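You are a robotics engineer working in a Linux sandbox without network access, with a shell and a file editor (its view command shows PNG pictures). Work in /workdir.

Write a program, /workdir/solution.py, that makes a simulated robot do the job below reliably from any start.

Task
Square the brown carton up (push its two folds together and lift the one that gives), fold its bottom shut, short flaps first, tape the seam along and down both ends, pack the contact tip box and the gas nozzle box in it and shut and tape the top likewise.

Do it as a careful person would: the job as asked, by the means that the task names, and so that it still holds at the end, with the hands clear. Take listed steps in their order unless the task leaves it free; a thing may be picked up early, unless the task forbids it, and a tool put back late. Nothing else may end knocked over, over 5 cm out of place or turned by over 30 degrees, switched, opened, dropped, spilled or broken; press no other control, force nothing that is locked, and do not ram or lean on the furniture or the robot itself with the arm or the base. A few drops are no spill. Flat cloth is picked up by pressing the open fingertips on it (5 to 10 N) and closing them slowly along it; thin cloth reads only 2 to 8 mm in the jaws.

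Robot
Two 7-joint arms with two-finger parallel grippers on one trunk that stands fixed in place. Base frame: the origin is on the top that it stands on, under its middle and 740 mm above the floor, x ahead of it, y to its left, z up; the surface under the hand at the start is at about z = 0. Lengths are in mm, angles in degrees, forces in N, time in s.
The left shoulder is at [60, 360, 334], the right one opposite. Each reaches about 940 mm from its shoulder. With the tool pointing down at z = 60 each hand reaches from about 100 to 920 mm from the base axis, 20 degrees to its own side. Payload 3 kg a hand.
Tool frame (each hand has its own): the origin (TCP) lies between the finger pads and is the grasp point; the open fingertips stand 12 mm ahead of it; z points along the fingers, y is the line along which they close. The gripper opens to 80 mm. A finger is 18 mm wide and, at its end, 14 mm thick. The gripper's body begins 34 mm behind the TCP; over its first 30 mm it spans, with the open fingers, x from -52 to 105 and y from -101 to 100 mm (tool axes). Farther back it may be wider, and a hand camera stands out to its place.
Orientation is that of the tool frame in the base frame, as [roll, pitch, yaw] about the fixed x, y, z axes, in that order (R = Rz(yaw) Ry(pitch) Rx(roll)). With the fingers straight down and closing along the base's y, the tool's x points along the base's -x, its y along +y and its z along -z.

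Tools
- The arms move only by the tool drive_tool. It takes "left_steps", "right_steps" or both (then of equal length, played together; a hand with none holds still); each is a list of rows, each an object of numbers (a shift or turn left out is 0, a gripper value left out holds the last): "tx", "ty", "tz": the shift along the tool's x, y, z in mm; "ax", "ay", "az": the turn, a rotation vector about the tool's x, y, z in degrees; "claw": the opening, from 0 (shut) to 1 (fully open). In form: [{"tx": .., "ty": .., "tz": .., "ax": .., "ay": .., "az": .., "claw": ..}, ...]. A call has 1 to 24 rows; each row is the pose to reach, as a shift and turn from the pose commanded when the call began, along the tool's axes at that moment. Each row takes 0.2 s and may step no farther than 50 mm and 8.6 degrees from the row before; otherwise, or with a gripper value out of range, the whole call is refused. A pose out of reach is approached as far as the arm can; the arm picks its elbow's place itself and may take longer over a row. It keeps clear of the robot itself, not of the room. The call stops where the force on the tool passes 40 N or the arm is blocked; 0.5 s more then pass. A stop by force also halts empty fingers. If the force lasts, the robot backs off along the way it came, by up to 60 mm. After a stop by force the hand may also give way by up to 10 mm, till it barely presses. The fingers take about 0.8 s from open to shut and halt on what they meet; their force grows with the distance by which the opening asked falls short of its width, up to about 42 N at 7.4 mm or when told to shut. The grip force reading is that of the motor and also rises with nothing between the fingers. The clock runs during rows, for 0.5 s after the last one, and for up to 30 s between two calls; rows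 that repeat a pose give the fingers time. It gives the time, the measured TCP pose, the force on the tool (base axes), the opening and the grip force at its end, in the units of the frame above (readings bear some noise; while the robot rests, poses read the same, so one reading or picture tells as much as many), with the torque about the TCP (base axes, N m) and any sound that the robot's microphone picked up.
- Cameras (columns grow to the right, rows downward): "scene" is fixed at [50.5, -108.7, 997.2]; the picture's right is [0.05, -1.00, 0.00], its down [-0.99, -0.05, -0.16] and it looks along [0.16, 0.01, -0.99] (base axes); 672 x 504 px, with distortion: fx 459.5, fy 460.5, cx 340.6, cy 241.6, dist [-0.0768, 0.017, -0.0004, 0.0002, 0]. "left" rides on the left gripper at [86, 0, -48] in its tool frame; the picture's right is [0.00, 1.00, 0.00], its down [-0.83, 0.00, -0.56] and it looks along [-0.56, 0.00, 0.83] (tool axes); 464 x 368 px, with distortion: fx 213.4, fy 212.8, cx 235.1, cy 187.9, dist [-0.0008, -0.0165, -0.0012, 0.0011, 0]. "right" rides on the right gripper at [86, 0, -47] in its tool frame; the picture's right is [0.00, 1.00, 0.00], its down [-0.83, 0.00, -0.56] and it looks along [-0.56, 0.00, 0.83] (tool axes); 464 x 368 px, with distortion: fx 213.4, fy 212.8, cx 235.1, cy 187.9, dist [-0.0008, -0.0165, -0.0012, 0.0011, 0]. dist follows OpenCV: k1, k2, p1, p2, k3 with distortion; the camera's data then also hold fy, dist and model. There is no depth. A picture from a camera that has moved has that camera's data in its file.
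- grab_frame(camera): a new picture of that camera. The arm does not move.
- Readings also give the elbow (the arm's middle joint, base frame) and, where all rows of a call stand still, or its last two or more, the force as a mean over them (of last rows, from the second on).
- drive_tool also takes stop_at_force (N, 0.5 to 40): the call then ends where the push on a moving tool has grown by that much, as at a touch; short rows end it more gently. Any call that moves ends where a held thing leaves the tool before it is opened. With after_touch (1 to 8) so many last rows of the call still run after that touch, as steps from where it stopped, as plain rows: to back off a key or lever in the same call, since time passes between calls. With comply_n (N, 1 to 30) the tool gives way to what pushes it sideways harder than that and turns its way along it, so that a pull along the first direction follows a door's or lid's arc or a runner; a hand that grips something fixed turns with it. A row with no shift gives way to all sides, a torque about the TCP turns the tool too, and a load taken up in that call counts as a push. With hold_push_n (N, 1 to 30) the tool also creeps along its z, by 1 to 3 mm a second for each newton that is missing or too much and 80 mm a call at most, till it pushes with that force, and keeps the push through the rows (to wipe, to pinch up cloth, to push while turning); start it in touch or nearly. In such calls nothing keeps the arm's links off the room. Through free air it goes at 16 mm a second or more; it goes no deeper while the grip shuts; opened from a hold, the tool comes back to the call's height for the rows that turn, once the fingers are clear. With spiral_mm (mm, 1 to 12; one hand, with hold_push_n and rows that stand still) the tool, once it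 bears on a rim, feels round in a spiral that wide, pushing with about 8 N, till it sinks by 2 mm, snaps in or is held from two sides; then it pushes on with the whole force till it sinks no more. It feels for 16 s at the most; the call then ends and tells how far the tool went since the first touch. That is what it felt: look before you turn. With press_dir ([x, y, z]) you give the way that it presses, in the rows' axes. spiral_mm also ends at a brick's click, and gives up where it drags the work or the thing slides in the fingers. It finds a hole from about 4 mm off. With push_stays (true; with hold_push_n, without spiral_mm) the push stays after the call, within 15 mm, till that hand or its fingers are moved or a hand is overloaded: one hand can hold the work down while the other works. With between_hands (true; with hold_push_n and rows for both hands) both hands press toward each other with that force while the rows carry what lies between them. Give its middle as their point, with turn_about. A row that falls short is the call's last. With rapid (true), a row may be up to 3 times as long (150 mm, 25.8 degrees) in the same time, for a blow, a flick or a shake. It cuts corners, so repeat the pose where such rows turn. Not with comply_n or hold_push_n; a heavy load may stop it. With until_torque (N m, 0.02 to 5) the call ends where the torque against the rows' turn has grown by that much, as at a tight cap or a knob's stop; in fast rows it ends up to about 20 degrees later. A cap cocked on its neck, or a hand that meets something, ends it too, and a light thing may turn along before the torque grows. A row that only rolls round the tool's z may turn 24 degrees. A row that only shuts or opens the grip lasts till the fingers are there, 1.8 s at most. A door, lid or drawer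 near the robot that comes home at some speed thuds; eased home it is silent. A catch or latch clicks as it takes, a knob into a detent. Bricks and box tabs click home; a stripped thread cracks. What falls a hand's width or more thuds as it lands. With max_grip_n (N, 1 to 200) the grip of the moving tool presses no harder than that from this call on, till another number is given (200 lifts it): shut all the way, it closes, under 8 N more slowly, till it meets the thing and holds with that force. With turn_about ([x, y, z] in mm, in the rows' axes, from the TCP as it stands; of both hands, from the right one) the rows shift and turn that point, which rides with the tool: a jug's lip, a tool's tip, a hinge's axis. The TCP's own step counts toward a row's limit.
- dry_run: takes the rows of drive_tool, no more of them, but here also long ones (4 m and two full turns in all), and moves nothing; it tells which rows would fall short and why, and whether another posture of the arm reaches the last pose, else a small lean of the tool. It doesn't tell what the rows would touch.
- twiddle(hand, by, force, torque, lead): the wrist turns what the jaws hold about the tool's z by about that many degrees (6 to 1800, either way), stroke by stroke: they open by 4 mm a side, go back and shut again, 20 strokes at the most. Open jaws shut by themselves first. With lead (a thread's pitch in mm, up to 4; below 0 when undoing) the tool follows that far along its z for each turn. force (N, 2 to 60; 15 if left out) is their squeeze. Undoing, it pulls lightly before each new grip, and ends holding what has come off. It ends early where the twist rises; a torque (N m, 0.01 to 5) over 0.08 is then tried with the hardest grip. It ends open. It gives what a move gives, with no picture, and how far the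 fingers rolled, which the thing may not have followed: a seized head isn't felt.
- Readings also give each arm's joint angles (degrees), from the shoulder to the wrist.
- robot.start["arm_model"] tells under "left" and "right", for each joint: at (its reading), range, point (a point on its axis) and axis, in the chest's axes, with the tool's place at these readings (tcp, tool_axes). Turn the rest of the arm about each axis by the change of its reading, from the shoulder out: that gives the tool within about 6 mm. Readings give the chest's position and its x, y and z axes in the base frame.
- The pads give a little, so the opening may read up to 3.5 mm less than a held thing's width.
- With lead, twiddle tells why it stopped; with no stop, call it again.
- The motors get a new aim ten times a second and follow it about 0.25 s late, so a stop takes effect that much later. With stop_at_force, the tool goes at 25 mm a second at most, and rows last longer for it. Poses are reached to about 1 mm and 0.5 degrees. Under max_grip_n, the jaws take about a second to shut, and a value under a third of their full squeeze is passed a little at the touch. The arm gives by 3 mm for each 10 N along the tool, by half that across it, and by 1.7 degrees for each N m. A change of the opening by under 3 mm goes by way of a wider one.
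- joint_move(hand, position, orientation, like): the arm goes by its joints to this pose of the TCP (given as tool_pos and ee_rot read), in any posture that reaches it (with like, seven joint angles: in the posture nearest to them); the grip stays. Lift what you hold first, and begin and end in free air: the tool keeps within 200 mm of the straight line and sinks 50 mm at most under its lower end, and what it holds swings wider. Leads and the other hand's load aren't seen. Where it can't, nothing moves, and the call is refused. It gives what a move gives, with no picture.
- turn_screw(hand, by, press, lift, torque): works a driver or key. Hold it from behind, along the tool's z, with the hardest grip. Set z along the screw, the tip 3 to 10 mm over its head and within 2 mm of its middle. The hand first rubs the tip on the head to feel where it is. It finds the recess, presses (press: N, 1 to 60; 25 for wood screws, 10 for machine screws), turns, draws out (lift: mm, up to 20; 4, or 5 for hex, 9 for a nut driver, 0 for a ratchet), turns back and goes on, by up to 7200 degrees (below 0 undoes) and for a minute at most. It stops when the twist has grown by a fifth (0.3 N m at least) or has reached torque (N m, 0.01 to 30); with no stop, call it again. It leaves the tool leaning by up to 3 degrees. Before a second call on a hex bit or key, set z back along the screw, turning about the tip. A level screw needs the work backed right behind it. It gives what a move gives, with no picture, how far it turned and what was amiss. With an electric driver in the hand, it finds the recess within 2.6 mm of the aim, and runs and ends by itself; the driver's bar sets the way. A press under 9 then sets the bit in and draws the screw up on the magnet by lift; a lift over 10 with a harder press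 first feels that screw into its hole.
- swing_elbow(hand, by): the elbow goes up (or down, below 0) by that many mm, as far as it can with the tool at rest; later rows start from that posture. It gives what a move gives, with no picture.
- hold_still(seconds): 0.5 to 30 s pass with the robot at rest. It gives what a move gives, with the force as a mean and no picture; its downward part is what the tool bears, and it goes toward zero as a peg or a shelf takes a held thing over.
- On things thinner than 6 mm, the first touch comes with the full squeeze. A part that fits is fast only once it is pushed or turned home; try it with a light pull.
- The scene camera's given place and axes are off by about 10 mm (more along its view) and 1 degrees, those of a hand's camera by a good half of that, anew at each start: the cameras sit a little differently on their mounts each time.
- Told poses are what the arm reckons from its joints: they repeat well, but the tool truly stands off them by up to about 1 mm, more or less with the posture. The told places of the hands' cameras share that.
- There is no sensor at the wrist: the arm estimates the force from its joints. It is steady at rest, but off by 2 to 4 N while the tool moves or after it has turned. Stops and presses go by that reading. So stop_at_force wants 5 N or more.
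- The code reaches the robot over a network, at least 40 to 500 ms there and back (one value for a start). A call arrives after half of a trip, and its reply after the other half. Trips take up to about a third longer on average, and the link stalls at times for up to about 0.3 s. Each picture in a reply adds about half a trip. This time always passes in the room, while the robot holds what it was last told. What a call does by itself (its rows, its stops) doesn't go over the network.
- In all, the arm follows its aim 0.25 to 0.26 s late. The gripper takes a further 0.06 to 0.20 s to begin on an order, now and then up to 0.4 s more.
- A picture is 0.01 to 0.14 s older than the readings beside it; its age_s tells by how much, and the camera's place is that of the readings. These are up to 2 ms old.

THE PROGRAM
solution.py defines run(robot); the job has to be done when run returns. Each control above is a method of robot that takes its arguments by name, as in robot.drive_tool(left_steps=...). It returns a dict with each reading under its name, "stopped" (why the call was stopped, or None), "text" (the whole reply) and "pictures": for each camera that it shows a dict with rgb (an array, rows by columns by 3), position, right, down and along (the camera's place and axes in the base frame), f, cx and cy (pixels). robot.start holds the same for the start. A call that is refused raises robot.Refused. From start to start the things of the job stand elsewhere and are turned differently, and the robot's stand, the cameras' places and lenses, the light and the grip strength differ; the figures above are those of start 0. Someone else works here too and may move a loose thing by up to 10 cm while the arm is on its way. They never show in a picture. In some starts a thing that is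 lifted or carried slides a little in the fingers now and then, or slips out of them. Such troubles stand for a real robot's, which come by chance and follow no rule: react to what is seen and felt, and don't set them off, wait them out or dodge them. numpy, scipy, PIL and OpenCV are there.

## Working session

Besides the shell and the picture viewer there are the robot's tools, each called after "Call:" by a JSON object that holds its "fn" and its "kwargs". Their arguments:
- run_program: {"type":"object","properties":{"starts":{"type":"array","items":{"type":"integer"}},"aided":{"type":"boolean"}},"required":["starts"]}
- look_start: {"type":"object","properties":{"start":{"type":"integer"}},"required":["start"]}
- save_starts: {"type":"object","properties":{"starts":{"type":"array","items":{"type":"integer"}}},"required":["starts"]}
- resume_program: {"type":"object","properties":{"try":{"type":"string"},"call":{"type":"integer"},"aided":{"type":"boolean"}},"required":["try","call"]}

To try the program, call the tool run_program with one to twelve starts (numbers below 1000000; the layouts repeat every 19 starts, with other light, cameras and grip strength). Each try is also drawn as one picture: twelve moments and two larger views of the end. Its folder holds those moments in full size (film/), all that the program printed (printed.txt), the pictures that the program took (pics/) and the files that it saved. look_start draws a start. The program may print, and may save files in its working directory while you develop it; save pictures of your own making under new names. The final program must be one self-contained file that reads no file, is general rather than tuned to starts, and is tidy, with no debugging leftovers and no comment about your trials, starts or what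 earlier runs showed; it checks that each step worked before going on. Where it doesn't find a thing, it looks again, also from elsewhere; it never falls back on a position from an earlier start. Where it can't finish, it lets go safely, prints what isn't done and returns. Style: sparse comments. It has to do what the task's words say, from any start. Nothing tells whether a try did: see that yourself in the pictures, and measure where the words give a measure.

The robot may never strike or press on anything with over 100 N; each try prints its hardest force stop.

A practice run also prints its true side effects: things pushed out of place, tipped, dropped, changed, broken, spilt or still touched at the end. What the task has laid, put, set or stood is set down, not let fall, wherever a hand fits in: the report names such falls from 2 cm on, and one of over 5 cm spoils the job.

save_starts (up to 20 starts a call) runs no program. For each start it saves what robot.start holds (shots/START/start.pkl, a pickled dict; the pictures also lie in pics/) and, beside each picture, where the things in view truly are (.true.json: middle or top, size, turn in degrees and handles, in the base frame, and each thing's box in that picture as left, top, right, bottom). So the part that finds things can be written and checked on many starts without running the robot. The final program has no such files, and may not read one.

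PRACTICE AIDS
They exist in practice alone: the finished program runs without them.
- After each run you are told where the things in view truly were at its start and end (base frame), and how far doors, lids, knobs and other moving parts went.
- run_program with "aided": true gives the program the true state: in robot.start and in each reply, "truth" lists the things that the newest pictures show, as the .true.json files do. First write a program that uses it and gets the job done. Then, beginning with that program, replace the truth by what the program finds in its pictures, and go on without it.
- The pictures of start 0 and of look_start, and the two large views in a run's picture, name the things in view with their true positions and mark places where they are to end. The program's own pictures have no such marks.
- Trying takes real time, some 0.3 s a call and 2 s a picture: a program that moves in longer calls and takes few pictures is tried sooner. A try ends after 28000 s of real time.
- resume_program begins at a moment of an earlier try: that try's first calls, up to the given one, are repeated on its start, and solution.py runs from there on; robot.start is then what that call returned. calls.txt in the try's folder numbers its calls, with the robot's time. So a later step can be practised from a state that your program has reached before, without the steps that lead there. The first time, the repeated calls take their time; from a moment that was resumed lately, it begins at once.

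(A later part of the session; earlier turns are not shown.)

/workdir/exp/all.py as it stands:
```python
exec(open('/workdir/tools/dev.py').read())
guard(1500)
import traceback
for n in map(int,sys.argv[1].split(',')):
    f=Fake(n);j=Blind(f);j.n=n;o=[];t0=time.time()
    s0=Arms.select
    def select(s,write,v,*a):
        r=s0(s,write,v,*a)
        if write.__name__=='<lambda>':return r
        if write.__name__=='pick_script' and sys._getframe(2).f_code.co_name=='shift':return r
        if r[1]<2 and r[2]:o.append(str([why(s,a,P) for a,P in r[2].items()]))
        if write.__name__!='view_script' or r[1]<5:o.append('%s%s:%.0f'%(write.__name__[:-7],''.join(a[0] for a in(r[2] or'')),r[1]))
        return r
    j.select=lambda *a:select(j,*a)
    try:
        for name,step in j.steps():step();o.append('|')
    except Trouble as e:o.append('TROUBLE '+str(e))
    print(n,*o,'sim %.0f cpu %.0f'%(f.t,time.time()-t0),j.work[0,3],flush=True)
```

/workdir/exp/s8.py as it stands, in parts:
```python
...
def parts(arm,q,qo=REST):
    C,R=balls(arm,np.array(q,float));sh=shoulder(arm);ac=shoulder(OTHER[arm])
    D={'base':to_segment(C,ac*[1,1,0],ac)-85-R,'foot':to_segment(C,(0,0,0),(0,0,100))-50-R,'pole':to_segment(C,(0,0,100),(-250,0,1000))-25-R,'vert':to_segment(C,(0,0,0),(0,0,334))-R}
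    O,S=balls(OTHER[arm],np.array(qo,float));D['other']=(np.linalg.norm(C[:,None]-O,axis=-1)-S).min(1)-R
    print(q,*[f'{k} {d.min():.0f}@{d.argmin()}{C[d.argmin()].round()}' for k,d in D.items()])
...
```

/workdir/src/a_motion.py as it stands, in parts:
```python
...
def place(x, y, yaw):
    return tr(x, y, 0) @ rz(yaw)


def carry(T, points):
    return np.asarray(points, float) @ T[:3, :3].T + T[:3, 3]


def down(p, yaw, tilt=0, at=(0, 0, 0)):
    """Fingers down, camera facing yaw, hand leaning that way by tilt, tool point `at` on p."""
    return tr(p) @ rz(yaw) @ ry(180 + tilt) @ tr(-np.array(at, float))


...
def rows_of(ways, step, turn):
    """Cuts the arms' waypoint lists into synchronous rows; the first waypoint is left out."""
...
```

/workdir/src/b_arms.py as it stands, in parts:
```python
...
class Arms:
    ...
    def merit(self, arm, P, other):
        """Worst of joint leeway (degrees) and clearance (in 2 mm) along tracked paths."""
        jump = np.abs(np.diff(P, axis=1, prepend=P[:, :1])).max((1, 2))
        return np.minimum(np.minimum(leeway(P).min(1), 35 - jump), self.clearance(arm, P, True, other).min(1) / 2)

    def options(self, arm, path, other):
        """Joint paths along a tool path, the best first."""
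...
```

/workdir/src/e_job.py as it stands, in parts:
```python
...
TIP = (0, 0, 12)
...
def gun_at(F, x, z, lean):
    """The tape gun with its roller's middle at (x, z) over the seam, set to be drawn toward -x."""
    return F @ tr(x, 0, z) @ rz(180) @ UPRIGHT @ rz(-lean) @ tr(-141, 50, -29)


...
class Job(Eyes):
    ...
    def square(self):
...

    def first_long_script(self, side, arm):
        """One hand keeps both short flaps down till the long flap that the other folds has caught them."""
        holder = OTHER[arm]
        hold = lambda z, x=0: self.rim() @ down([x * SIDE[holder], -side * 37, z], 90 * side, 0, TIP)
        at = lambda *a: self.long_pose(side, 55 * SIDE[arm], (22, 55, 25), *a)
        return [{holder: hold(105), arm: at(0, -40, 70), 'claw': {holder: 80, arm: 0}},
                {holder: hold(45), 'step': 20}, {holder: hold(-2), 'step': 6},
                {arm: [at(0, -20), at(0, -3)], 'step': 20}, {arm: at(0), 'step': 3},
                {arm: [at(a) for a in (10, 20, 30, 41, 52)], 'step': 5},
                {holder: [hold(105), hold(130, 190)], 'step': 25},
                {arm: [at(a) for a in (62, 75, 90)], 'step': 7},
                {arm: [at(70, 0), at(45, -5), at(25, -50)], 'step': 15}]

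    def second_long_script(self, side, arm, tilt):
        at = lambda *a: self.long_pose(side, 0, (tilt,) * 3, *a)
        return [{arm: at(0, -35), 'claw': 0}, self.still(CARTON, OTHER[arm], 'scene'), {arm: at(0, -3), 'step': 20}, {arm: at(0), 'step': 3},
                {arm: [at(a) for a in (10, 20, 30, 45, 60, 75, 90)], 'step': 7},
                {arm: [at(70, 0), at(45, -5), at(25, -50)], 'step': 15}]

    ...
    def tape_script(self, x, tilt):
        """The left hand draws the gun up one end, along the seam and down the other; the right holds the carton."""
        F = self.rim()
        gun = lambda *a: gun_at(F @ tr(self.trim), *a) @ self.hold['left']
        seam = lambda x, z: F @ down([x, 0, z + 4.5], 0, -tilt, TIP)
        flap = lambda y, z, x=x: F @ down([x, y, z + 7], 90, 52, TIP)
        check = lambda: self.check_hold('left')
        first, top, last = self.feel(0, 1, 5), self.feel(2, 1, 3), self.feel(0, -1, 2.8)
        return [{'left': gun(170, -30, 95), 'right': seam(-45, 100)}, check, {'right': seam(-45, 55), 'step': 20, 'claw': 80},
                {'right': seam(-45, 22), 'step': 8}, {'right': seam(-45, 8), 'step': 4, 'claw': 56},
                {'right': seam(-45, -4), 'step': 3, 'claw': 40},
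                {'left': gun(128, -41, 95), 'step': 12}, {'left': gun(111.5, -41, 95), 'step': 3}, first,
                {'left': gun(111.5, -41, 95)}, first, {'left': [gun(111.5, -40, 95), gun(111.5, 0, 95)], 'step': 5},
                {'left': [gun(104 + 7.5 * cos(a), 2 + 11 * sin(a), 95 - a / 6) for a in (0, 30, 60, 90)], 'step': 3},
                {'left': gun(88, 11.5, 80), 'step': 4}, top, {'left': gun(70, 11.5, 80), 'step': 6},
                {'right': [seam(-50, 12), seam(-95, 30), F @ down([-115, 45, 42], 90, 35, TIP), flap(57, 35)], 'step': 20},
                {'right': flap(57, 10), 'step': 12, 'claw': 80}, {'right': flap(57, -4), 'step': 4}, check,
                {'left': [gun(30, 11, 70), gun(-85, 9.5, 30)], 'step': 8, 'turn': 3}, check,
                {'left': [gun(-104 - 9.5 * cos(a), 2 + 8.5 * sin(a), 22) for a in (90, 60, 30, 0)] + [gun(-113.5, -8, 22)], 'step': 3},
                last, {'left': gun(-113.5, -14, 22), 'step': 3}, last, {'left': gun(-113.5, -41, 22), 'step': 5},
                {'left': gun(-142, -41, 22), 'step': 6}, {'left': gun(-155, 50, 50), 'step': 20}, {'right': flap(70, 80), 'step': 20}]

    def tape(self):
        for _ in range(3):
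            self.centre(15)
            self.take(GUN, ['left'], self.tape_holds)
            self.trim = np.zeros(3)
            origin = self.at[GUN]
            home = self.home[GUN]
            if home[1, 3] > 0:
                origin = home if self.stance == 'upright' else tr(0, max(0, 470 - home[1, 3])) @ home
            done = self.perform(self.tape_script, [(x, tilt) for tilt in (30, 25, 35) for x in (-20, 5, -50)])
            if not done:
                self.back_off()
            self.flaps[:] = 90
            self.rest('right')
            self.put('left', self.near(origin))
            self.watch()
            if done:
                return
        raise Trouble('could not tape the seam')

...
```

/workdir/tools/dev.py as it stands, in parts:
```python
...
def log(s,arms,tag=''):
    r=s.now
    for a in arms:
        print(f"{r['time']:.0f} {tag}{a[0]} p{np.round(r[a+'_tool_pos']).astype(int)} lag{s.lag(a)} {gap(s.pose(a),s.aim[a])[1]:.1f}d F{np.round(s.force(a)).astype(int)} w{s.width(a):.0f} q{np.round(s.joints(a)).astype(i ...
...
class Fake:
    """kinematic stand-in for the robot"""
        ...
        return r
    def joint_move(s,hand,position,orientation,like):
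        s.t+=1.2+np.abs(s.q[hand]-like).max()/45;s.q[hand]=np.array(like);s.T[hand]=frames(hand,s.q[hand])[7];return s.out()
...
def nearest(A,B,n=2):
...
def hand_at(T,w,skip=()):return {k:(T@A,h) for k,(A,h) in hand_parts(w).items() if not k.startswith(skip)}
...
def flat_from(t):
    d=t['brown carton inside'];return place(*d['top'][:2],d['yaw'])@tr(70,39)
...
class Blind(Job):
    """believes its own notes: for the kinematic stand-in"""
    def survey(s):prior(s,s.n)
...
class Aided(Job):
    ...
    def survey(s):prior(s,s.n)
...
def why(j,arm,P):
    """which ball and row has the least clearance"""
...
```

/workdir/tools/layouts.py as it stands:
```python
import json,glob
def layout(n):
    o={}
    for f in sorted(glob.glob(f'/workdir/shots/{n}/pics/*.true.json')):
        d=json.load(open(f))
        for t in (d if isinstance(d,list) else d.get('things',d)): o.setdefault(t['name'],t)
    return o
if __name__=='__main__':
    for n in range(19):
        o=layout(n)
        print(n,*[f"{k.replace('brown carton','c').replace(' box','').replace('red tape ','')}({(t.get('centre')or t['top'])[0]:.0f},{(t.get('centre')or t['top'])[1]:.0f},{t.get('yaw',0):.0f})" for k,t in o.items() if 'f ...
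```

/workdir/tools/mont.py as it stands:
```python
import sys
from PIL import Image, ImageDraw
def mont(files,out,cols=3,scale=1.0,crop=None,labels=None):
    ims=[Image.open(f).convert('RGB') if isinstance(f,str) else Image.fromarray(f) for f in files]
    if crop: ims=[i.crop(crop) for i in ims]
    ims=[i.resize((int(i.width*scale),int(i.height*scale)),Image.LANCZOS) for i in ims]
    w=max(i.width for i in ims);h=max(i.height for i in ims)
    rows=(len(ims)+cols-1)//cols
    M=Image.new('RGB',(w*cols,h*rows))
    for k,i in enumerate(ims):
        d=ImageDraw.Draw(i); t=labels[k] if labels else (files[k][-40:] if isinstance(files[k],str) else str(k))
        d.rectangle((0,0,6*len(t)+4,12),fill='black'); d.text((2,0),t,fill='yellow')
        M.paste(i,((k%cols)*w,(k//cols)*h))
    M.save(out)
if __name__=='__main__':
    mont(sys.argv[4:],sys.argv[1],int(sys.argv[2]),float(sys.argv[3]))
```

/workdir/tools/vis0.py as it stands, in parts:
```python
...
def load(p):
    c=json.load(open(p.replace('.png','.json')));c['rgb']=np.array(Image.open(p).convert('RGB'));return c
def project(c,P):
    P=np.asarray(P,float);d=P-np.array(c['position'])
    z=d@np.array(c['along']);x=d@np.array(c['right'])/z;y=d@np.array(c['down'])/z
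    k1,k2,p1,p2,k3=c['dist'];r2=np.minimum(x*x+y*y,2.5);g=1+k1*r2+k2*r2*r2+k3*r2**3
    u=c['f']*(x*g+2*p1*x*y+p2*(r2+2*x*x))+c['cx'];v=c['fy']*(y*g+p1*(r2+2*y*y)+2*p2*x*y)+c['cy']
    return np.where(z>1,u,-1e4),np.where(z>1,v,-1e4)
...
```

```bash
cd /workdir; pkill -f exp/all.py; cat > exp/t1.py <<'E'
exec(open('/workdir/tools/dev.py').read())
import itertools
def gparts(G):
    return {'roll':(G@tr(33,7,27),[50,50,27]),'roll45':(G@tr(33,7,27)@rz(45),[50,50,27]),'hand':(G@tr(-88,-18,29),[65,12,15]),'nose':(G@tr(115,-35,27),[40,28,27])}
f=Fake(0);j=Blind(f);j.n=0;j.survey();j.things={};j.target=CARTON
def way(F,tilt,x,mids):
    seam=lambda x,z:F@down([x,0,z+4.5],0,-tilt,TIP);flap=lambda y,z:F@down([x,y,z+7],90,52,TIP)
    return [seam(-45,100),seam(-45,-4),seam(-50,12)]+[F@down([a,b,c],yaw,0)@ry(t)@tr(0,0,-12) if 0 else F@tr(a,b,c)@ry(-ty)@rx(-tx)@down([0,0,0],yaw,0,TIP) for a,b,c,yaw,ty,tx in mids]+[flap(57,35),flap(57,-4),flap(70,80)]
C=[[(-80,0,32,0,30,0),(-90,40,40,90,20,25)],[(-80,0,32,0,30,0),(-80,30,40,60,30,20)],[(-70,20,35,20,35,10),(-70,45,40,70,25,35)],
   [(-75,10,35,10,35,5),(-85,40,40,80,25,25)],[(-60,25,32,0,30,25),(-60,50,40,45,20,45)],[(-60,20,32,0,35,20),(-70,45,40,60,25,35)],[(-70,0,32,0,35,0),(-80,15,40,90,30,0),(-60,50,40,90,15,35)]]
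for mids in C:
  o=[]
  for tilt in (25,35):
    F=place(270,110,90)@tr(0,0,162);G=gun_at(F,70,11.5,80);L=G@down([-45,-18,30],180,12)
    A={**{'L'+k:v for k,v in hand_at(L,22).items()},**gparts(G)}
    c=min((nearest(hand_at(T,40),A,1)or[(99,)])[0][0] for T in rows_of({'r':way(F,tilt,-20,mids)[2:-2]},25,9)['r'])
    v=[]
    for X in (250,265,300):
      for z in (162,94):
        F=place(X,110,90)@tr(0,0,z);w=way(F,tilt,-20,mids);val,P=j.options('right',rows_of({'r':w[:1]+w},30,9)['r'],False);v.append(int(val[0]))
    o.append((tilt,c,v))
  print(mids,o,why(j,'right',P[0]))
E
python3 exp/t1.py
```

```text
[(-80, 0, 32, 0, 30, 0), (-90, 40, 40, 90, 20, 25)] [(25, 20, [0, 0, 5, 7, 13, 13]), (35, 20, [0, 2, 5, 7, 13, 12])] right row 16/28 c44 leeway 21 [(44, 'stump', 0), (193, 'leaflet', 26)]
[(-80, 0, 32, 0, 30, 0), (-80, 30, 40, 60, 30, 20)] [(25, 12, [0, 1, 5, 8, 13, 14]), (35, 12, [0, 2, 5, 7, 13, 12])] right row 23/27 c45 leeway 24 [(125, 'stump', 0), (149, 'table', 0)]
[(-70, 20, 35, 20, 35, 10), (-70, 45, 40, 70, 25, 35)] [(25, 25, [1, -4, 6, 8, 11, 13]), (35, 25, [0, 2, 5, 7, 13, 14])] right row 22/26 c45 leeway 21 [(124, 'stump', 0), (149, 'table', 0)]
[(-75, 10, 35, 10, 35, 5), (-85, 40, 40, 80, 25, 25)] [(25, 26, [0, -2, 5, 8, 12, 13]), (35, 26, [0, 2, 5, 7, 13, 13])] right row 23/27 c45 leeway 22 [(124, 'stump', 0), (149, 'table', 0)]
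[(-60, 25, 32, 0, 30, 25), (-60, 50, 40, 45, 20, 45)] [(25, 23, [1, -3, 6, 3, 13, 13]), (35, 23, [0, -3, 6, 3, 13, 14])] right row 17/28 c39 leeway 22 [(65, 'stump', 0), (196, 'table', 0)]
[(-60, 20, 32, 0, 35, 20), (-70, 45, 40, 60, 25, 35)] [(25, 21, [1, -30, 6, 8, 13, 13]), (35, 21, [0, 3, 5, 7, 11, 14])] right row 24/28 c45 leeway 21 [(124, 'stump', 0), (149, 'table', 0)]
[(-70, 0, 32, 0, 35, 0), (-80, 15, 40, 90, 30, 0), (-60, 50, 40, 90, 15, 35)] [(25, 15, [2, 1, 6, 8, 13, 14]), (35, 15, [0, 2, 6, 3, 13, 10])] right row 30/31 c43 leeway 20 [(126, 'stump', 0), (233, 'table', 0)]
```

```bash
cd /workdir; python3 - <<'E'
def rep(a,b,n=1):
    global s
    assert s.count(a)>=1,a
    s=s.replace(a,b)
s=open('src/e_job.py').read()
rep("[seam(-50, 12), seam(-95, 30), F @ down([-115, 45, 42], 90, 35, TIP), flap(57, 35)]","[seam(-50, 12), aside(-75, 10, 35, 10, 5), aside(-85, 40, 25, 80, 25), flap(57, 35)]")
rep("flap = lambda y, z, x=x: F @ down([x, y, z + 7], 90, 52, TIP)","flap = lambda y, z: F @ down([x, y, z + 7], 90, 52, TIP)\n        aside = lambda x, y, back, yaw, lean: F @ tr(x, y, 38) @ ry(-back) @ down([0, 0, 0], yaw, lean, TIP)")
rep("[(x, tilt) for tilt in (30, 25, 35) for x in (-20, 5, -50)])","[(x, tilt) for tilt in (27, 35) for x in (-10, 10)], 9)")
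open('src/e_job.py','w').write(s)
s=open('src/b_arms.py').read()
rep("35 - jump","(44 - jump) / 2.5")
open('src/b_arms.py','w').write(s)
E
(OMP_NUM_THREADS=1 timeout 1500 python3 exp/all.py 0,6,8,16,2,7,1,4,3,5,9,10,11,12,13,14,15,17,18 > /tmp/all.txt 2>&1 &)
cat > exp/col.py <<'E'
exec(open('/workdir/tools/dev.py').read())
from vis0 import project
from PIL import Image
# colour statistics of table, carton, gun and boxes
def med(p,P):
    u,v=project(p,P);h,w=p['rgb'].shape[:2];k=(u>0)&(u<w-1)&(v>0)&(v<h-1)
    if k.mean()<.7:return None
    return np.median(np.asarray(p['rgb'],float)[v[k].astype(int),u[k].astype(int)],0)
def ab(c):return '   -      ' if c is None else '%3d %3d %3d'%(100*np.log((c[0]+6)/(c[1]+6)),100*np.log((c[2]+6)/(c[1]+6)),c.max())
g=lambda a,b,z:np.array([(x,y,z) for x in np.linspace(*a,12) for y in np.linspace(*b,12)])
ring=lambda r0,r1,z:np.array([(33+r*cos(a),7+r*sin(a),z) for r in(r0,r1) for a in range(0,360,15)])
print('table | carton | hub | roll | handle')
for n in (19,20,21,22,23,26,27,29,34,35):
    ds=[pickle.load(open(f'runs/044_start{n}/look00{k}.pkl','rb')) for k in (1,2,3,4)];t={}
    for d in ds:t.update(d['truth'])
    C=flat_from(t);G=place(*t[GUN]['centre'][:2],t[GUN]['yaw']);s='left' if G[1,3]>0 else 'right'
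    for k,c in((0,'scene'),(2,s),(3,OTHER[s])):
        p=ds[k]['pics'][c];print(n,c[0],*[ab(med(p,P))+' |' for P in(g((100,340),(-300,100) if s=='left' else(-50,350),0),carry(C,g((-150,150),(-100,100),12)),carry(G,ring(20,28,54)),carry(G,ring(44,49,52)),carry(G,g((-140,-50),(-22,-14),42)))])
E
python3 exp/col.py
```

```text
table | carton | hub | roll | handle
19 s -16 -13 105 |  21 -32 151 |   1  -2 231 |   0  -3 230 |   0  -2 238 |
19 r  -7 -11 153 |  22 -34 178 | 104 -12 171 |  48 -55 154 |  64  -6 116 |
19 l -16 -10 116 |  21 -32 164 |  74 -15 166 |  33 -34 170 |  -2   3  50 |Traceback (most recent call last):
  File "/workdir/exp/col.py", line 16, in <module>
    C=flat_from(t);G=place(*t[GUN]['centre'][:2],t[GUN]['yaw']);s='left' if G[1,3]>0 else 'right'
                            ~^^^^^
KeyError: 'red tape gun'
```

```bash
cd /workdir; python3 - <<'E'
import pickle,glob
for n in (20,23):
  for k in (1,2,3,4):
    d=pickle.load(open(f'runs/044_start{n}/look00{k}.pkl','rb'));print(n,k,[x for x in d['truth'] if 'flap' not in x and 'wall' not in x])
E
sed -i 's/for d in ds:t.update(d\[.truth.\])/for d in ds:t.update(d["truth"])\n    if GUN not in t:continue/' exp/col.py; python3 exp/col.py
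```

```text
20 1 ['brown carton', 'contact tip box', 'brown carton inside', 'gas nozzle box']
20 2 ['brown carton', 'contact tip box', 'brown carton inside', 'gas nozzle box']
20 3 ['brown carton', 'contact tip box', 'brown carton inside', 'gas nozzle box']
20 4 ['brown carton', 'contact tip box', 'brown carton inside', 'gas nozzle box']
23 1 ['brown carton', 'contact tip box', 'brown carton inside', 'gas nozzle box']
23 2 ['brown carton', 'contact tip box', 'brown carton inside', 'gas nozzle box']
23 3 ['brown carton', 'contact tip box', 'brown carton inside', 'gas nozzle box']
23 4 ['brown carton', 'contact tip box', 'brown carton inside', 'gas nozzle box']
table | carton | hub | roll | handle
19 s -16 -13 105 |  21 -32 151 |   1  -2 231 |   0  -3 230 |   0  -2 238 |
19 r  -7 -11 153 |  22 -34 178 | 104 -12 171 |  48 -55 154 |  64  -6 116 |
19 l -16 -10 116 |  21 -32 164 |  74 -15 166 |  33 -34 170 |  -2   3  50 |
21 s -15 -11  86 |  21 -33 117 |   1   0  59 |   1  -1  59 |   2  -1  75 |
21 r -13  -7 146 |  16 -31 154 |  89  -9 123 |  44 -37 111 |  35  -3  92 |
21 l -19 -14  95 |  19 -33 130 |  72  -9 107 |  34 -37 101 |  -4   1 141 |
22 s -15 -15 109 |  22 -33 150 |  48 -53 149 |  49 -67 136 | 102 -17 131 |
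22 l -17 -14 157 |  18 -33 194 | 100 -10 193 |  38 -71 189 |  98 -10 202 |
22 r -10 -14 157 |  24 -33 191 |   6   0 254 |  32 -40 192 |  69 -10 181 |
26 s -22 -13 109 |  19 -33 113 |  51 -63 120 |  47 -69 115 |  95 -11 115 |
26 l -16 -11 136 |  18 -34 161 | 102 -13 162 |  39 -72 159 |  98 -11 168 |
26 r -21 -12 147 |  17 -32 163 |  84 -10 175 |  45 -47 164 |  76  -7 170 |
27 s -22  -6 103 |  17 -27 138 |  22 -19 120 |  11  -2 132 |  -2   2 227 |
27 r -17  -3 163 |  15 -25 177 |  92  -3 158 |  34 -56 155 |  81   0 143 |
27 l -19  -8 112 |  20 -29 136 |  -4   1 161 |  -5   2 158 |  -6   4 141 |
29 s -11 -12 135 |  22 -30 161 |  53 -21 158 |  41 -18 139 |  38  -8 140 |
29 l -12 -14 153 |  23 -33 194 | 104 -12 194 |  43 -70 190 |  99 -13 201 |
29 r  -8 -13 150 |  26 -35 186 |  89 -13 203 |  41 -48 200 |  88 -11 197 |
34 s -15  -8 134 |  20 -29 114 | 100  -9 139 |  40 -66 136 |  87  -3 151 |
34 l -15 -11 157 |  19 -30 183 | 100  -9 179 |  38 -68 178 |  99  -8 190 |
34 r -18 -10 155 |  16 -31 174 | -10   4  89 |  -9   4  90 |  72  -7 164 |
35 s -16  -7  92 |  22 -28 137 |   1   2 215 |   1   2 202 |   1   1 238 |
35 r -13  -5 177 |  17 -28 189 |  89  -4 147 |  35 -53 153 |  84  -3 133 |
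35 l -19  -7 116 |  19 -28 157 |   0   3 185 |  25 -30 125 |  -3   3  51 |
```

```bash
cd /workdir; cat > src/c_vision.py <<'E'
# ---------------------------------------------------------------- seeing

CAMERAS = ('scene', 'left', 'right')
CELL = 4


def ramp(x, low, high):
    return np.clip((x - low) / (high - low), 0, 1)


def colours(rgb):
    """How much each pixel looks like each material, with the bench as the white balance."""
    red, green, blue = np.moveaxis(100 * np.log(cv2.GaussianBlur(rgb, (0, 0), .9) + 6), 2, 0)
    warm, tint = (red - blue) / 2, green - (red + blue) / 2
    bench = np.array([-2.5, 12])
    for _ in range(4):
        near = (np.abs(warm - bench[0]) < 9) & (tint > .6 * bench[1]) & (tint < 26)
        if near.mean() < .04:
            break
        bench = np.median(warm[near][::5]), np.clip(np.median(tint[near][::5]), 8, 18)
    warm -= bench[0] + 2.5
    plain = ramp(np.abs(warm + 2), 15, 9)
    kinds = {'bench': plain * ramp(tint, .35 * bench[1], .7 * bench[1]) * ramp(tint, 36, 28),
             'card': ramp(warm, 10, 17) * ramp(tint, -16, -8) * ramp(tint, 38, 28),
             'red': ramp(tint, -12, -24) * ramp(warm, 12, 26), 'warmth': warm,
             'yellow': ramp(tint, 22, 34) * ramp(warm, 32, 46), 'blue': ramp(warm, -20, -34)}
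    white = ramp(warm, 22, 14) * (1 - kinds['bench']) * ramp(green, 425, 460)
    kinds.update(flat=kinds['card'] * ramp(warm, 48, 38), roll=np.minimum(kinds['card'] + kinds['red'], 1),
                 paper=1 - kinds['bench'], ground=np.maximum(kinds['bench'], kinds['card'] * ramp(warm, 48, 38)))
    kinds.update({k + ' box': np.minimum(kinds[k] + white, 1) for k in ('blue', 'yellow')})
    return {k: v.astype(np.float32) for k, v in kinds.items()}


def sample(image, u, mode=cv2.INTER_LINEAR):
    grid = u.astype(np.float32).reshape(-1, u.shape[-2], 2)
    values = cv2.remap(image, grid, None, mode, borderMode=cv2.BORDER_REPLICATE)
    return values.reshape(u.shape[:-1] + image.shape[2:])


class View:
    """A picture, with the correction of its camera's mount and the depth at which the robot hides things."""

    def __init__(self, camera, picture, mount, centres, radii):
        self.camera, self.picture, self.mount = camera, picture, mount
        self.told = np.eye(4)
        self.told[:3] = np.transpose([picture[k] for k in ('right', 'down', 'along', 'position')])
        rgb = np.asarray(picture['rgb'], np.float32)
        self.rgb, self.kinds, self.size = cv2.GaussianBlur(rgb, (0, 0), .7), colours(rgb), np.array(rgb.shape[1::-1])
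        self.focus = np.array([picture['f'], picture.get('fy', picture['f'])])
        self.middle = np.array([picture['cx'], picture['cy']])
        self.lens = np.array(picture.get('dist', np.zeros(5)), float)
        grid = np.stack(np.meshgrid(*[np.arange(0., n + 6, 6) for n in self.size]), -1)
        rays = np.dstack([(grid - self.middle) / self.focus, np.ones(grid.shape[:2])])
        C = carry(inv(self.pose()), centres)
        along = rays / np.linalg.norm(rays, axis=2, keepdims=True) @ C.T
        far = (C * C).sum(1)
        hit = (far - along ** 2 < radii ** 2) & (along > 0) & (far > (radii + 15) ** 2)
        self.depth = np.where(hit, along, 1e4).min(2).astype(np.float32)

    def pose(self):
        return self.told @ tr(self.mount[:3]) @ rot(self.mount[3:])

    def pixels(self, C):
        x, y = np.moveaxis(C[..., :2] / np.maximum(C[..., 2:], 1), -1, 0)
        k1, k2, p1, p2, k3 = self.lens
        r = np.minimum(x * x + y * y, 2.5)
        g = 1 + r * (k1 + r * (k2 + r * k3))
        bent = np.stack([x * g + 2 * p1 * x * y + p2 * (r + 2 * x * x), y * g + p1 * (r + 2 * y * y) + 2 * p2 * x * y], -1)
        return np.clip(bent * self.focus + self.middle, -999, 9999)

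    def project(self, points):
        """Pixels of these points, how far they are, and which of them are in plain view."""
        C = carry(inv(self.pose()), points)
        u, far = self.pixels(C), np.sqrt((C * C).sum(-1))
        inside = (C[..., 2] > 10) & (np.minimum(u[..., 0], u[..., 1]) > 2) & (u[..., 0] < self.size[0] - 3) & (u[..., 1] < self.size[1] - 3)
        return u, far, inside & (sample(self.depth, u / 6, cv2.INTER_NEAREST) > far)


def rectangle(length, width, x=0, y=0):
    return np.array([(1, 1), (-1, 1), (-1, -1), (1, -1)]) * (length / 2, width / 2) + (x, y)


def disc(radius, x=0, y=0, n=32):
    return np.c_[cos(np.arange(n) * 360 / n), sin(np.arange(n) * 360 / n)] * radius + (x, y)


class Prism:
    """A convex upright part of a thing, with points along its edges and the two faces that meet at each."""

    def __init__(self, kind, plan, low, high, step=7):
        self.kind, self.plan, self.low, self.high = kind, plan, low, high
        sides = np.roll(plan, -1, 0) - plan
        out = np.c_[sides[:, 1], -sides[:, 0], 0 * sides[:, 0]] / np.linalg.norm(sides, axis=1)[:, None]
        self.normals = np.vstack([out, (0, 0, -1), (0, 0, 1)])
        self.offsets = np.r_[(out[:, :2] * plan).sum(1), -low, high]
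        rows = []
        for i, (a, b) in enumerate(zip(plan, plan + sides)):
            for A, B, other in (((*a, low), (*b, low), -2), ((*a, high), (*b, high), -1), ((*a, low), (*a, high), (i - 1) % len(plan))):
                d = np.subtract(B, A)
                n = int(round(np.linalg.norm(d) / step))
                rows += [(A + d * (k + .5) / n, d / np.linalg.norm(d), out[i], self.normals[other]) for k in range(n)]
        self.points, self.tangents, self.first, self.second = np.reshape(rows, (-1, 4, 3)).transpose(1, 0, 2)

    def entry(self, eye, rays):
        """How far each ray goes before it enters the part."""
        slope = rays @ self.normals.T
        t = (self.offsets - self.normals @ eye) / np.where(np.abs(slope) < 1e-9, 1e-9, slope)
        near, far = np.where(slope < 0, t, -1e9).max(1), np.where(slope < 0, 1e9, t).min(1)
        return np.where((near < far) & (far > 0), near, np.inf)


def contour(view, parts, T):
    """The points of a thing's outline that this view shows: each with its way along, its way out and its part."""
    eye, found = carry(inv(T), view.pose()[:3, 3]), []
    for k, part in enumerate(parts):
        to_eye = eye - part.points
        a, b = (part.first * to_eye).sum(1, keepdims=True), (part.second * to_eye).sum(1, keepdims=True)
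        keep = (a * b < 0)[:, 0]
        out = (part.first * np.abs(b) + part.second * np.abs(a))[keep]
        out /= np.linalg.norm(out, axis=1, keepdims=True)
        far = np.linalg.norm(to_eye[keep], axis=1, keepdims=True)
        rays = out * 2.5 / view.focus[0] - to_eye[keep] / far
        clear = np.ones(len(rays), bool)
        for other in parts:
            if other is not part:
                clear &= other.entry(eye, rays) > (1e8 if other.kind == part.kind else far[:, 0] - 6)
        found.append(np.c_[part.points[keep], part.tangents[keep], out, np.full(len(out), k)][clear])
    found = np.vstack(found)
    return found[view.project(carry(T, found[:, :3]))[2]] if len(found) else found


def measure(view, parts, T, points, reach):
    """For outline points: the picture's normal, the way to the best edge along it, and that edge's strength."""
    u, along, out = (view.project(carry(T, points[:, :3] + d))[0] for d in (0, points[:, 3:6], points[:, 6:9]))
    normal = (along - u)[:, ::-1] * (1, -1)
    normal /= np.linalg.norm(normal, axis=1, keepdims=True) * np.sign((normal * (out - u)).sum(1, keepdims=True)) + 1e-9
    steps = np.arange(-int(reach) - 4, int(reach) + 5.)
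    line = u[:, None] + steps[:, None] * normal[:, None]
    fits = np.zeros((len(u), len(steps) - 6))
    for k in np.unique(points[:, 9]).astype(int):
        kind, mine = parts[k].kind, points[:, 9] == k
        inner = sample(view.kinds[kind], line[mine])
        outer = sample(view.kinds['ground'], line[mine]) if 'box' in kind else 1 - inner
        fits[mine] = np.maximum(inner[:, :-6], inner[:, 1:-5]) * np.maximum(outer[:, 6:], outer[:, 5:-1])
    rgb = sample(view.rgb, line)
    change = rgb[:, 4:-2] - rgb[:, 2:-4]
    change = np.linalg.norm(change - .6 * change.mean(2, keepdims=True), axis=2)
    worth = (np.sqrt(change) * fits * np.exp(-(steps[3:-3] / reach) ** 2))[:, 1:-1]
    worth *= (change[:, 1:-1] >= change[:, 2:]) & (change[:, 1:-1] > change[:, :-2])
    i, best = np.arange(len(u)), worth.argmax(1) + 1
    a, b, c = (change[i, best + d] for d in (-1, 0, 1))
    offset = steps[3 + best] + np.clip((c - a) / (2 * (2 * b - a - c) + 1e-6), -.5, .5)
    return normal, offset, ramp(fits[i, best], .2, .6) * (worth.max(1) > 0)


def fit(views, parts, frame, spread, knowledge=None, reaches=(12, 9, 6, 4, 3, 3)):
    """Moves a thing, whose pose is frame(values), till its outline lies on the pictures' edges.

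    With knowledge (the information matrix of the mounts) it corrects the mounts too. It returns the values, the share
    and number of outline points that found an edge, and the mounts' change with their new information matrix."""
    n, m = len(spread), 6 * len(CAMERAS)
    size = n + m + len(views)
    prior = np.diag(np.r_[1 / np.square(spread), np.full(m, 1e6), np.full(len(views), 2)])
    if knowledge is not None:
        prior[n:n + m, n:n + m] = knowledge
    x, before = np.zeros(size), [v.mount for v in views]
    for reach in reaches:
        H, g, met, count = prior.copy(), -prior @ x, 0, 0
        T = frame(x[:n])
        moved = np.array([frame(x[:n] + d) for d in np.eye(n) * .1])
        for k, view in enumerate(views):
            at = n + 6 * CAMERAS.index(view.camera)
            view.mount = before[k] + x[at:at + 6]
            points = contour(view, parts, T)
            if len(points) < 4:
                continue
            normal, offset, strength = measure(view, parts, T, points, reach)
            offset -= x[n + m + k]
            back = inv(view.pose())
            C = carry(back @ T, points[:, :3])
            shifted = [carry(back @ M, points[:, :3]) for M in moved] + [C - d * .1 for d in np.eye(3)]
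            shifted += [C - np.cross(d, C) * np.radians(.1) for d in np.eye(3)]
            J = np.zeros((len(C), size))
            J[:, np.r_[:n, at:at + 6]] = ((view.pixels(np.array(shifted)) - view.pixels(C)) * normal).sum(2).T * 10
            J[:, n + m + k] = 1
            weight = strength / (1 + (offset / (reach / 2.5)) ** 2) ** 2
            length = np.linalg.norm(view.focus) / np.median(C[:, 2])
            weight *= min(1, length) * min(1, 100 / len(C))
            H, g = H + (J.T * weight) @ J, g + J.T @ (weight * offset)
            met, count = met + (strength * (np.abs(offset) < 1.8)).sum() * min(1, length), count + len(C) * min(1, length)
        x += np.linalg.solve(H, g)
    for view, mount in zip(views, before):
        view.mount = mount
    return x[:n], met / (count + 3), count, x[n:n + m], inv(inv(H)[n:n + m, n:n + m])


class Chart:
    """The pictures laid on the bench as seen from above."""

    def __init__(self, views, low, high):
        self.views, self.low, self.layers = views, np.array(low), {}
        self.cells = np.stack(np.meshgrid(*map(np.arange, low, high, (CELL, CELL)), indexing='ij'), -1).astype(np.float32)

    def layer(self, z):
        if z not in self.layers:
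            self.layers[z] = [v.project(np.dstack([self.cells, np.full(self.cells.shape[:2], z)])) for v in self.views]
        return self.layers[z]

    def evidence(self, kind, low, high):
        """From -1 to 1: whether that material fills the column between these heights; 0 where it is not seen."""
        total, weights = 0, .02
        for view, (u, far, seen), (top, _, top_seen) in zip(self.views, self.layer(low), self.layer(high)):
            share = np.minimum(np.where(seen, sample(view.kinds[kind], u), 1), np.where(top_seen, sample(view.kinds[kind], top), 1))
            weight = (seen | top_seen) * np.minimum(view.focus[0] / far, 1) ** 2
            total, weights = total + weight * (2 * share - 1), weights + weight
        return (total / weights).astype(np.float32)

    def match(self, terms, yaws, bonus=0):
        """The best pose for terms of (evidence, plan, weight of the plan's surround), and its score."""
        best = (-9, None)
        for yaw in yaws:
            score = bonus
            for evidence, plan, surround in terms:
                corners = plan @ rz(yaw)[:2, :2].T / CELL
                r = int(np.abs(corners).max()) + 5
                inner = cv2.fillConvexPoly(np.zeros((2 * r + 1,) * 2, np.uint8), ((corners[:, ::-1] + r) * 16).astype(np.int32), 1, 8, 4)
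                ring = cv2.dilate(inner, np.ones((7, 7), np.uint8)) - inner
                kernel = inner / inner.sum() - surround * ring / ring.sum()
                score = score + cv2.filter2D(evidence, -1, kernel, borderType=cv2.BORDER_CONSTANT) / (1 + surround) / len(terms)
            i = np.unravel_index(score.argmax(), score.shape)
            if score[i] > best[0]:
                best = (score[i], place(*self.cells[i], yaw))
        return best[::-1]
E
cat > exp/cls.py <<'E'
exec(open('/workdir/tools/dev.py').read())
from mont import mont
ims=[];lab=[]
def show(p,l):
    rgb=np.asarray(p['rgb'],'f4');k=colours(rgb)
    o=np.full(rgb.shape,60.)
    for n,c in(('blue box',(255,255,255)),('bench',(0,130,0)),('card',(255,150,0)),('flat',(170,110,60)),('red',(255,0,0)),('yellow',(255,255,0)),('blue',(0,80,255))):o=o+(np.array(c)-o)*k[n][...,None]
    for im in(rgb,o):ims.append(cv2.resize(im.astype('u1'),(464,368),interpolation=cv2.INTER_AREA));lab.append(l)
for n in(10,2,9,18,16):show(pickle.load(open(f'shots/{n}/start.pkl','rb'))['pictures']['scene'],str(n))
for r,k,c in(('044_start19',2,'right'),('044_start23',2,'left'),('044_start23',2,'right'),('043_start13',1,'left'),('043_start13',3,'right'),('043_start13',17,'left'),('043_start13',17,'right'),('043_start13',22,'left'),('043_start2',20,'left'),('043_start2',25,'right')):
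    d=pickle.load(open(f'runs/{r}/look{k:03d}.pkl','rb'))['pics'];show(d.get(c) or list(d.values())[0],r)
mont(ims,'v/a.png',6,.7,labels=lab)
E
python3 exp/cls.py; cat /tmp/all.txt | sed 's/first_long/fl/g;s/second_long/sl/g;s/short/s/g'
```

```text
0 | | pickr:4 putr:13 | pickl:13 putl:13 pickr:13 putr:13 | dragl:12 squarelr:6 | rolllr:9 | sl:7 sr:14 fllr:14 slr:13 | pickl:14 tapelr:5 putl:14 | rolllr:6 | pickr:14 packr:14 pickl:14 packl:7 | sr:4 sr:14 fllr:12 slr:13 | pickl:14 tapelr:8 putl:13 | pickr:14 putr:2 | sim 811 cpu 55 265.0
6 | | pickr:8 putr:12 | pickl:14 putl:14 ["right row 3/8 c1 leeway 33 [(87, 'contact tip box', 17), (115, 'table', 0)]"] pickr:1 putr:13 | dragl:14 squarelr:6 | rolllr:9 | sl:7 sr:14 fllr:14 slr:13 | pickl:14 tapelr:5 putl:14 | rolllr:6 | pickr:12 packr:14 pickl:14 packl:7 | sr:4 sr:14 fllr:12 slr:13 | pickl:14 tapelr:8 putl:14 | pickr:13 putr:9 | sim 777 cpu 47 265.0
8 | | pickr:4 putr:13 | pickr:14 putr:14 pickr:9 putr:14 | dragl:13 squarelr:6 | rolllr:9 | sl:5 sr:14 fllr:14 slr:13 | pickl:14 ["left row 3/68 c30 leeway 29 [(30, 'stump', 0), (158, 'brown carton', 17)]", "right row 31/68 c-1 leeway 13 [(-1, 'stump', 0), (81, 'brown carton', 17)]"] tapelr:1 putl:14 | rolllr:2 | pickr:14 packr:14 pickr:13 packr:13 | sr:13 sr:14 fllr:12 slr:13 | pickl:14 ["left row 58/68 c20 leeway 23 [(20, 'leaflet', 15), (121, 'brown carton', 5)]", "right row 67/68 c2 leeway 15 [(114, 'stump', 0), (132, 'brown carton', 17)]"] tapelr:2 putl:14 | pickr:11 putr:10 | sim 809 cpu 59 250.0
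16 | | pickr:13 putr:13 | pickl:9 putl:13 pickr:13 putr:13 | dragl:13 squarelr:6 | rolllr:9 | sl:7 sr:14 fllr:14 slr:13 | pickl:14 tapelr:5 putl:14 | rolllr:6 | pickr:13 packr:14 pickl:14 packl:7 | sr:4 sr:14 fllr:12 slr:13 | pickl:14 tapelr:8 putl:14 | pickr:13 putr:12 | sim 808 cpu 47 265.0
```

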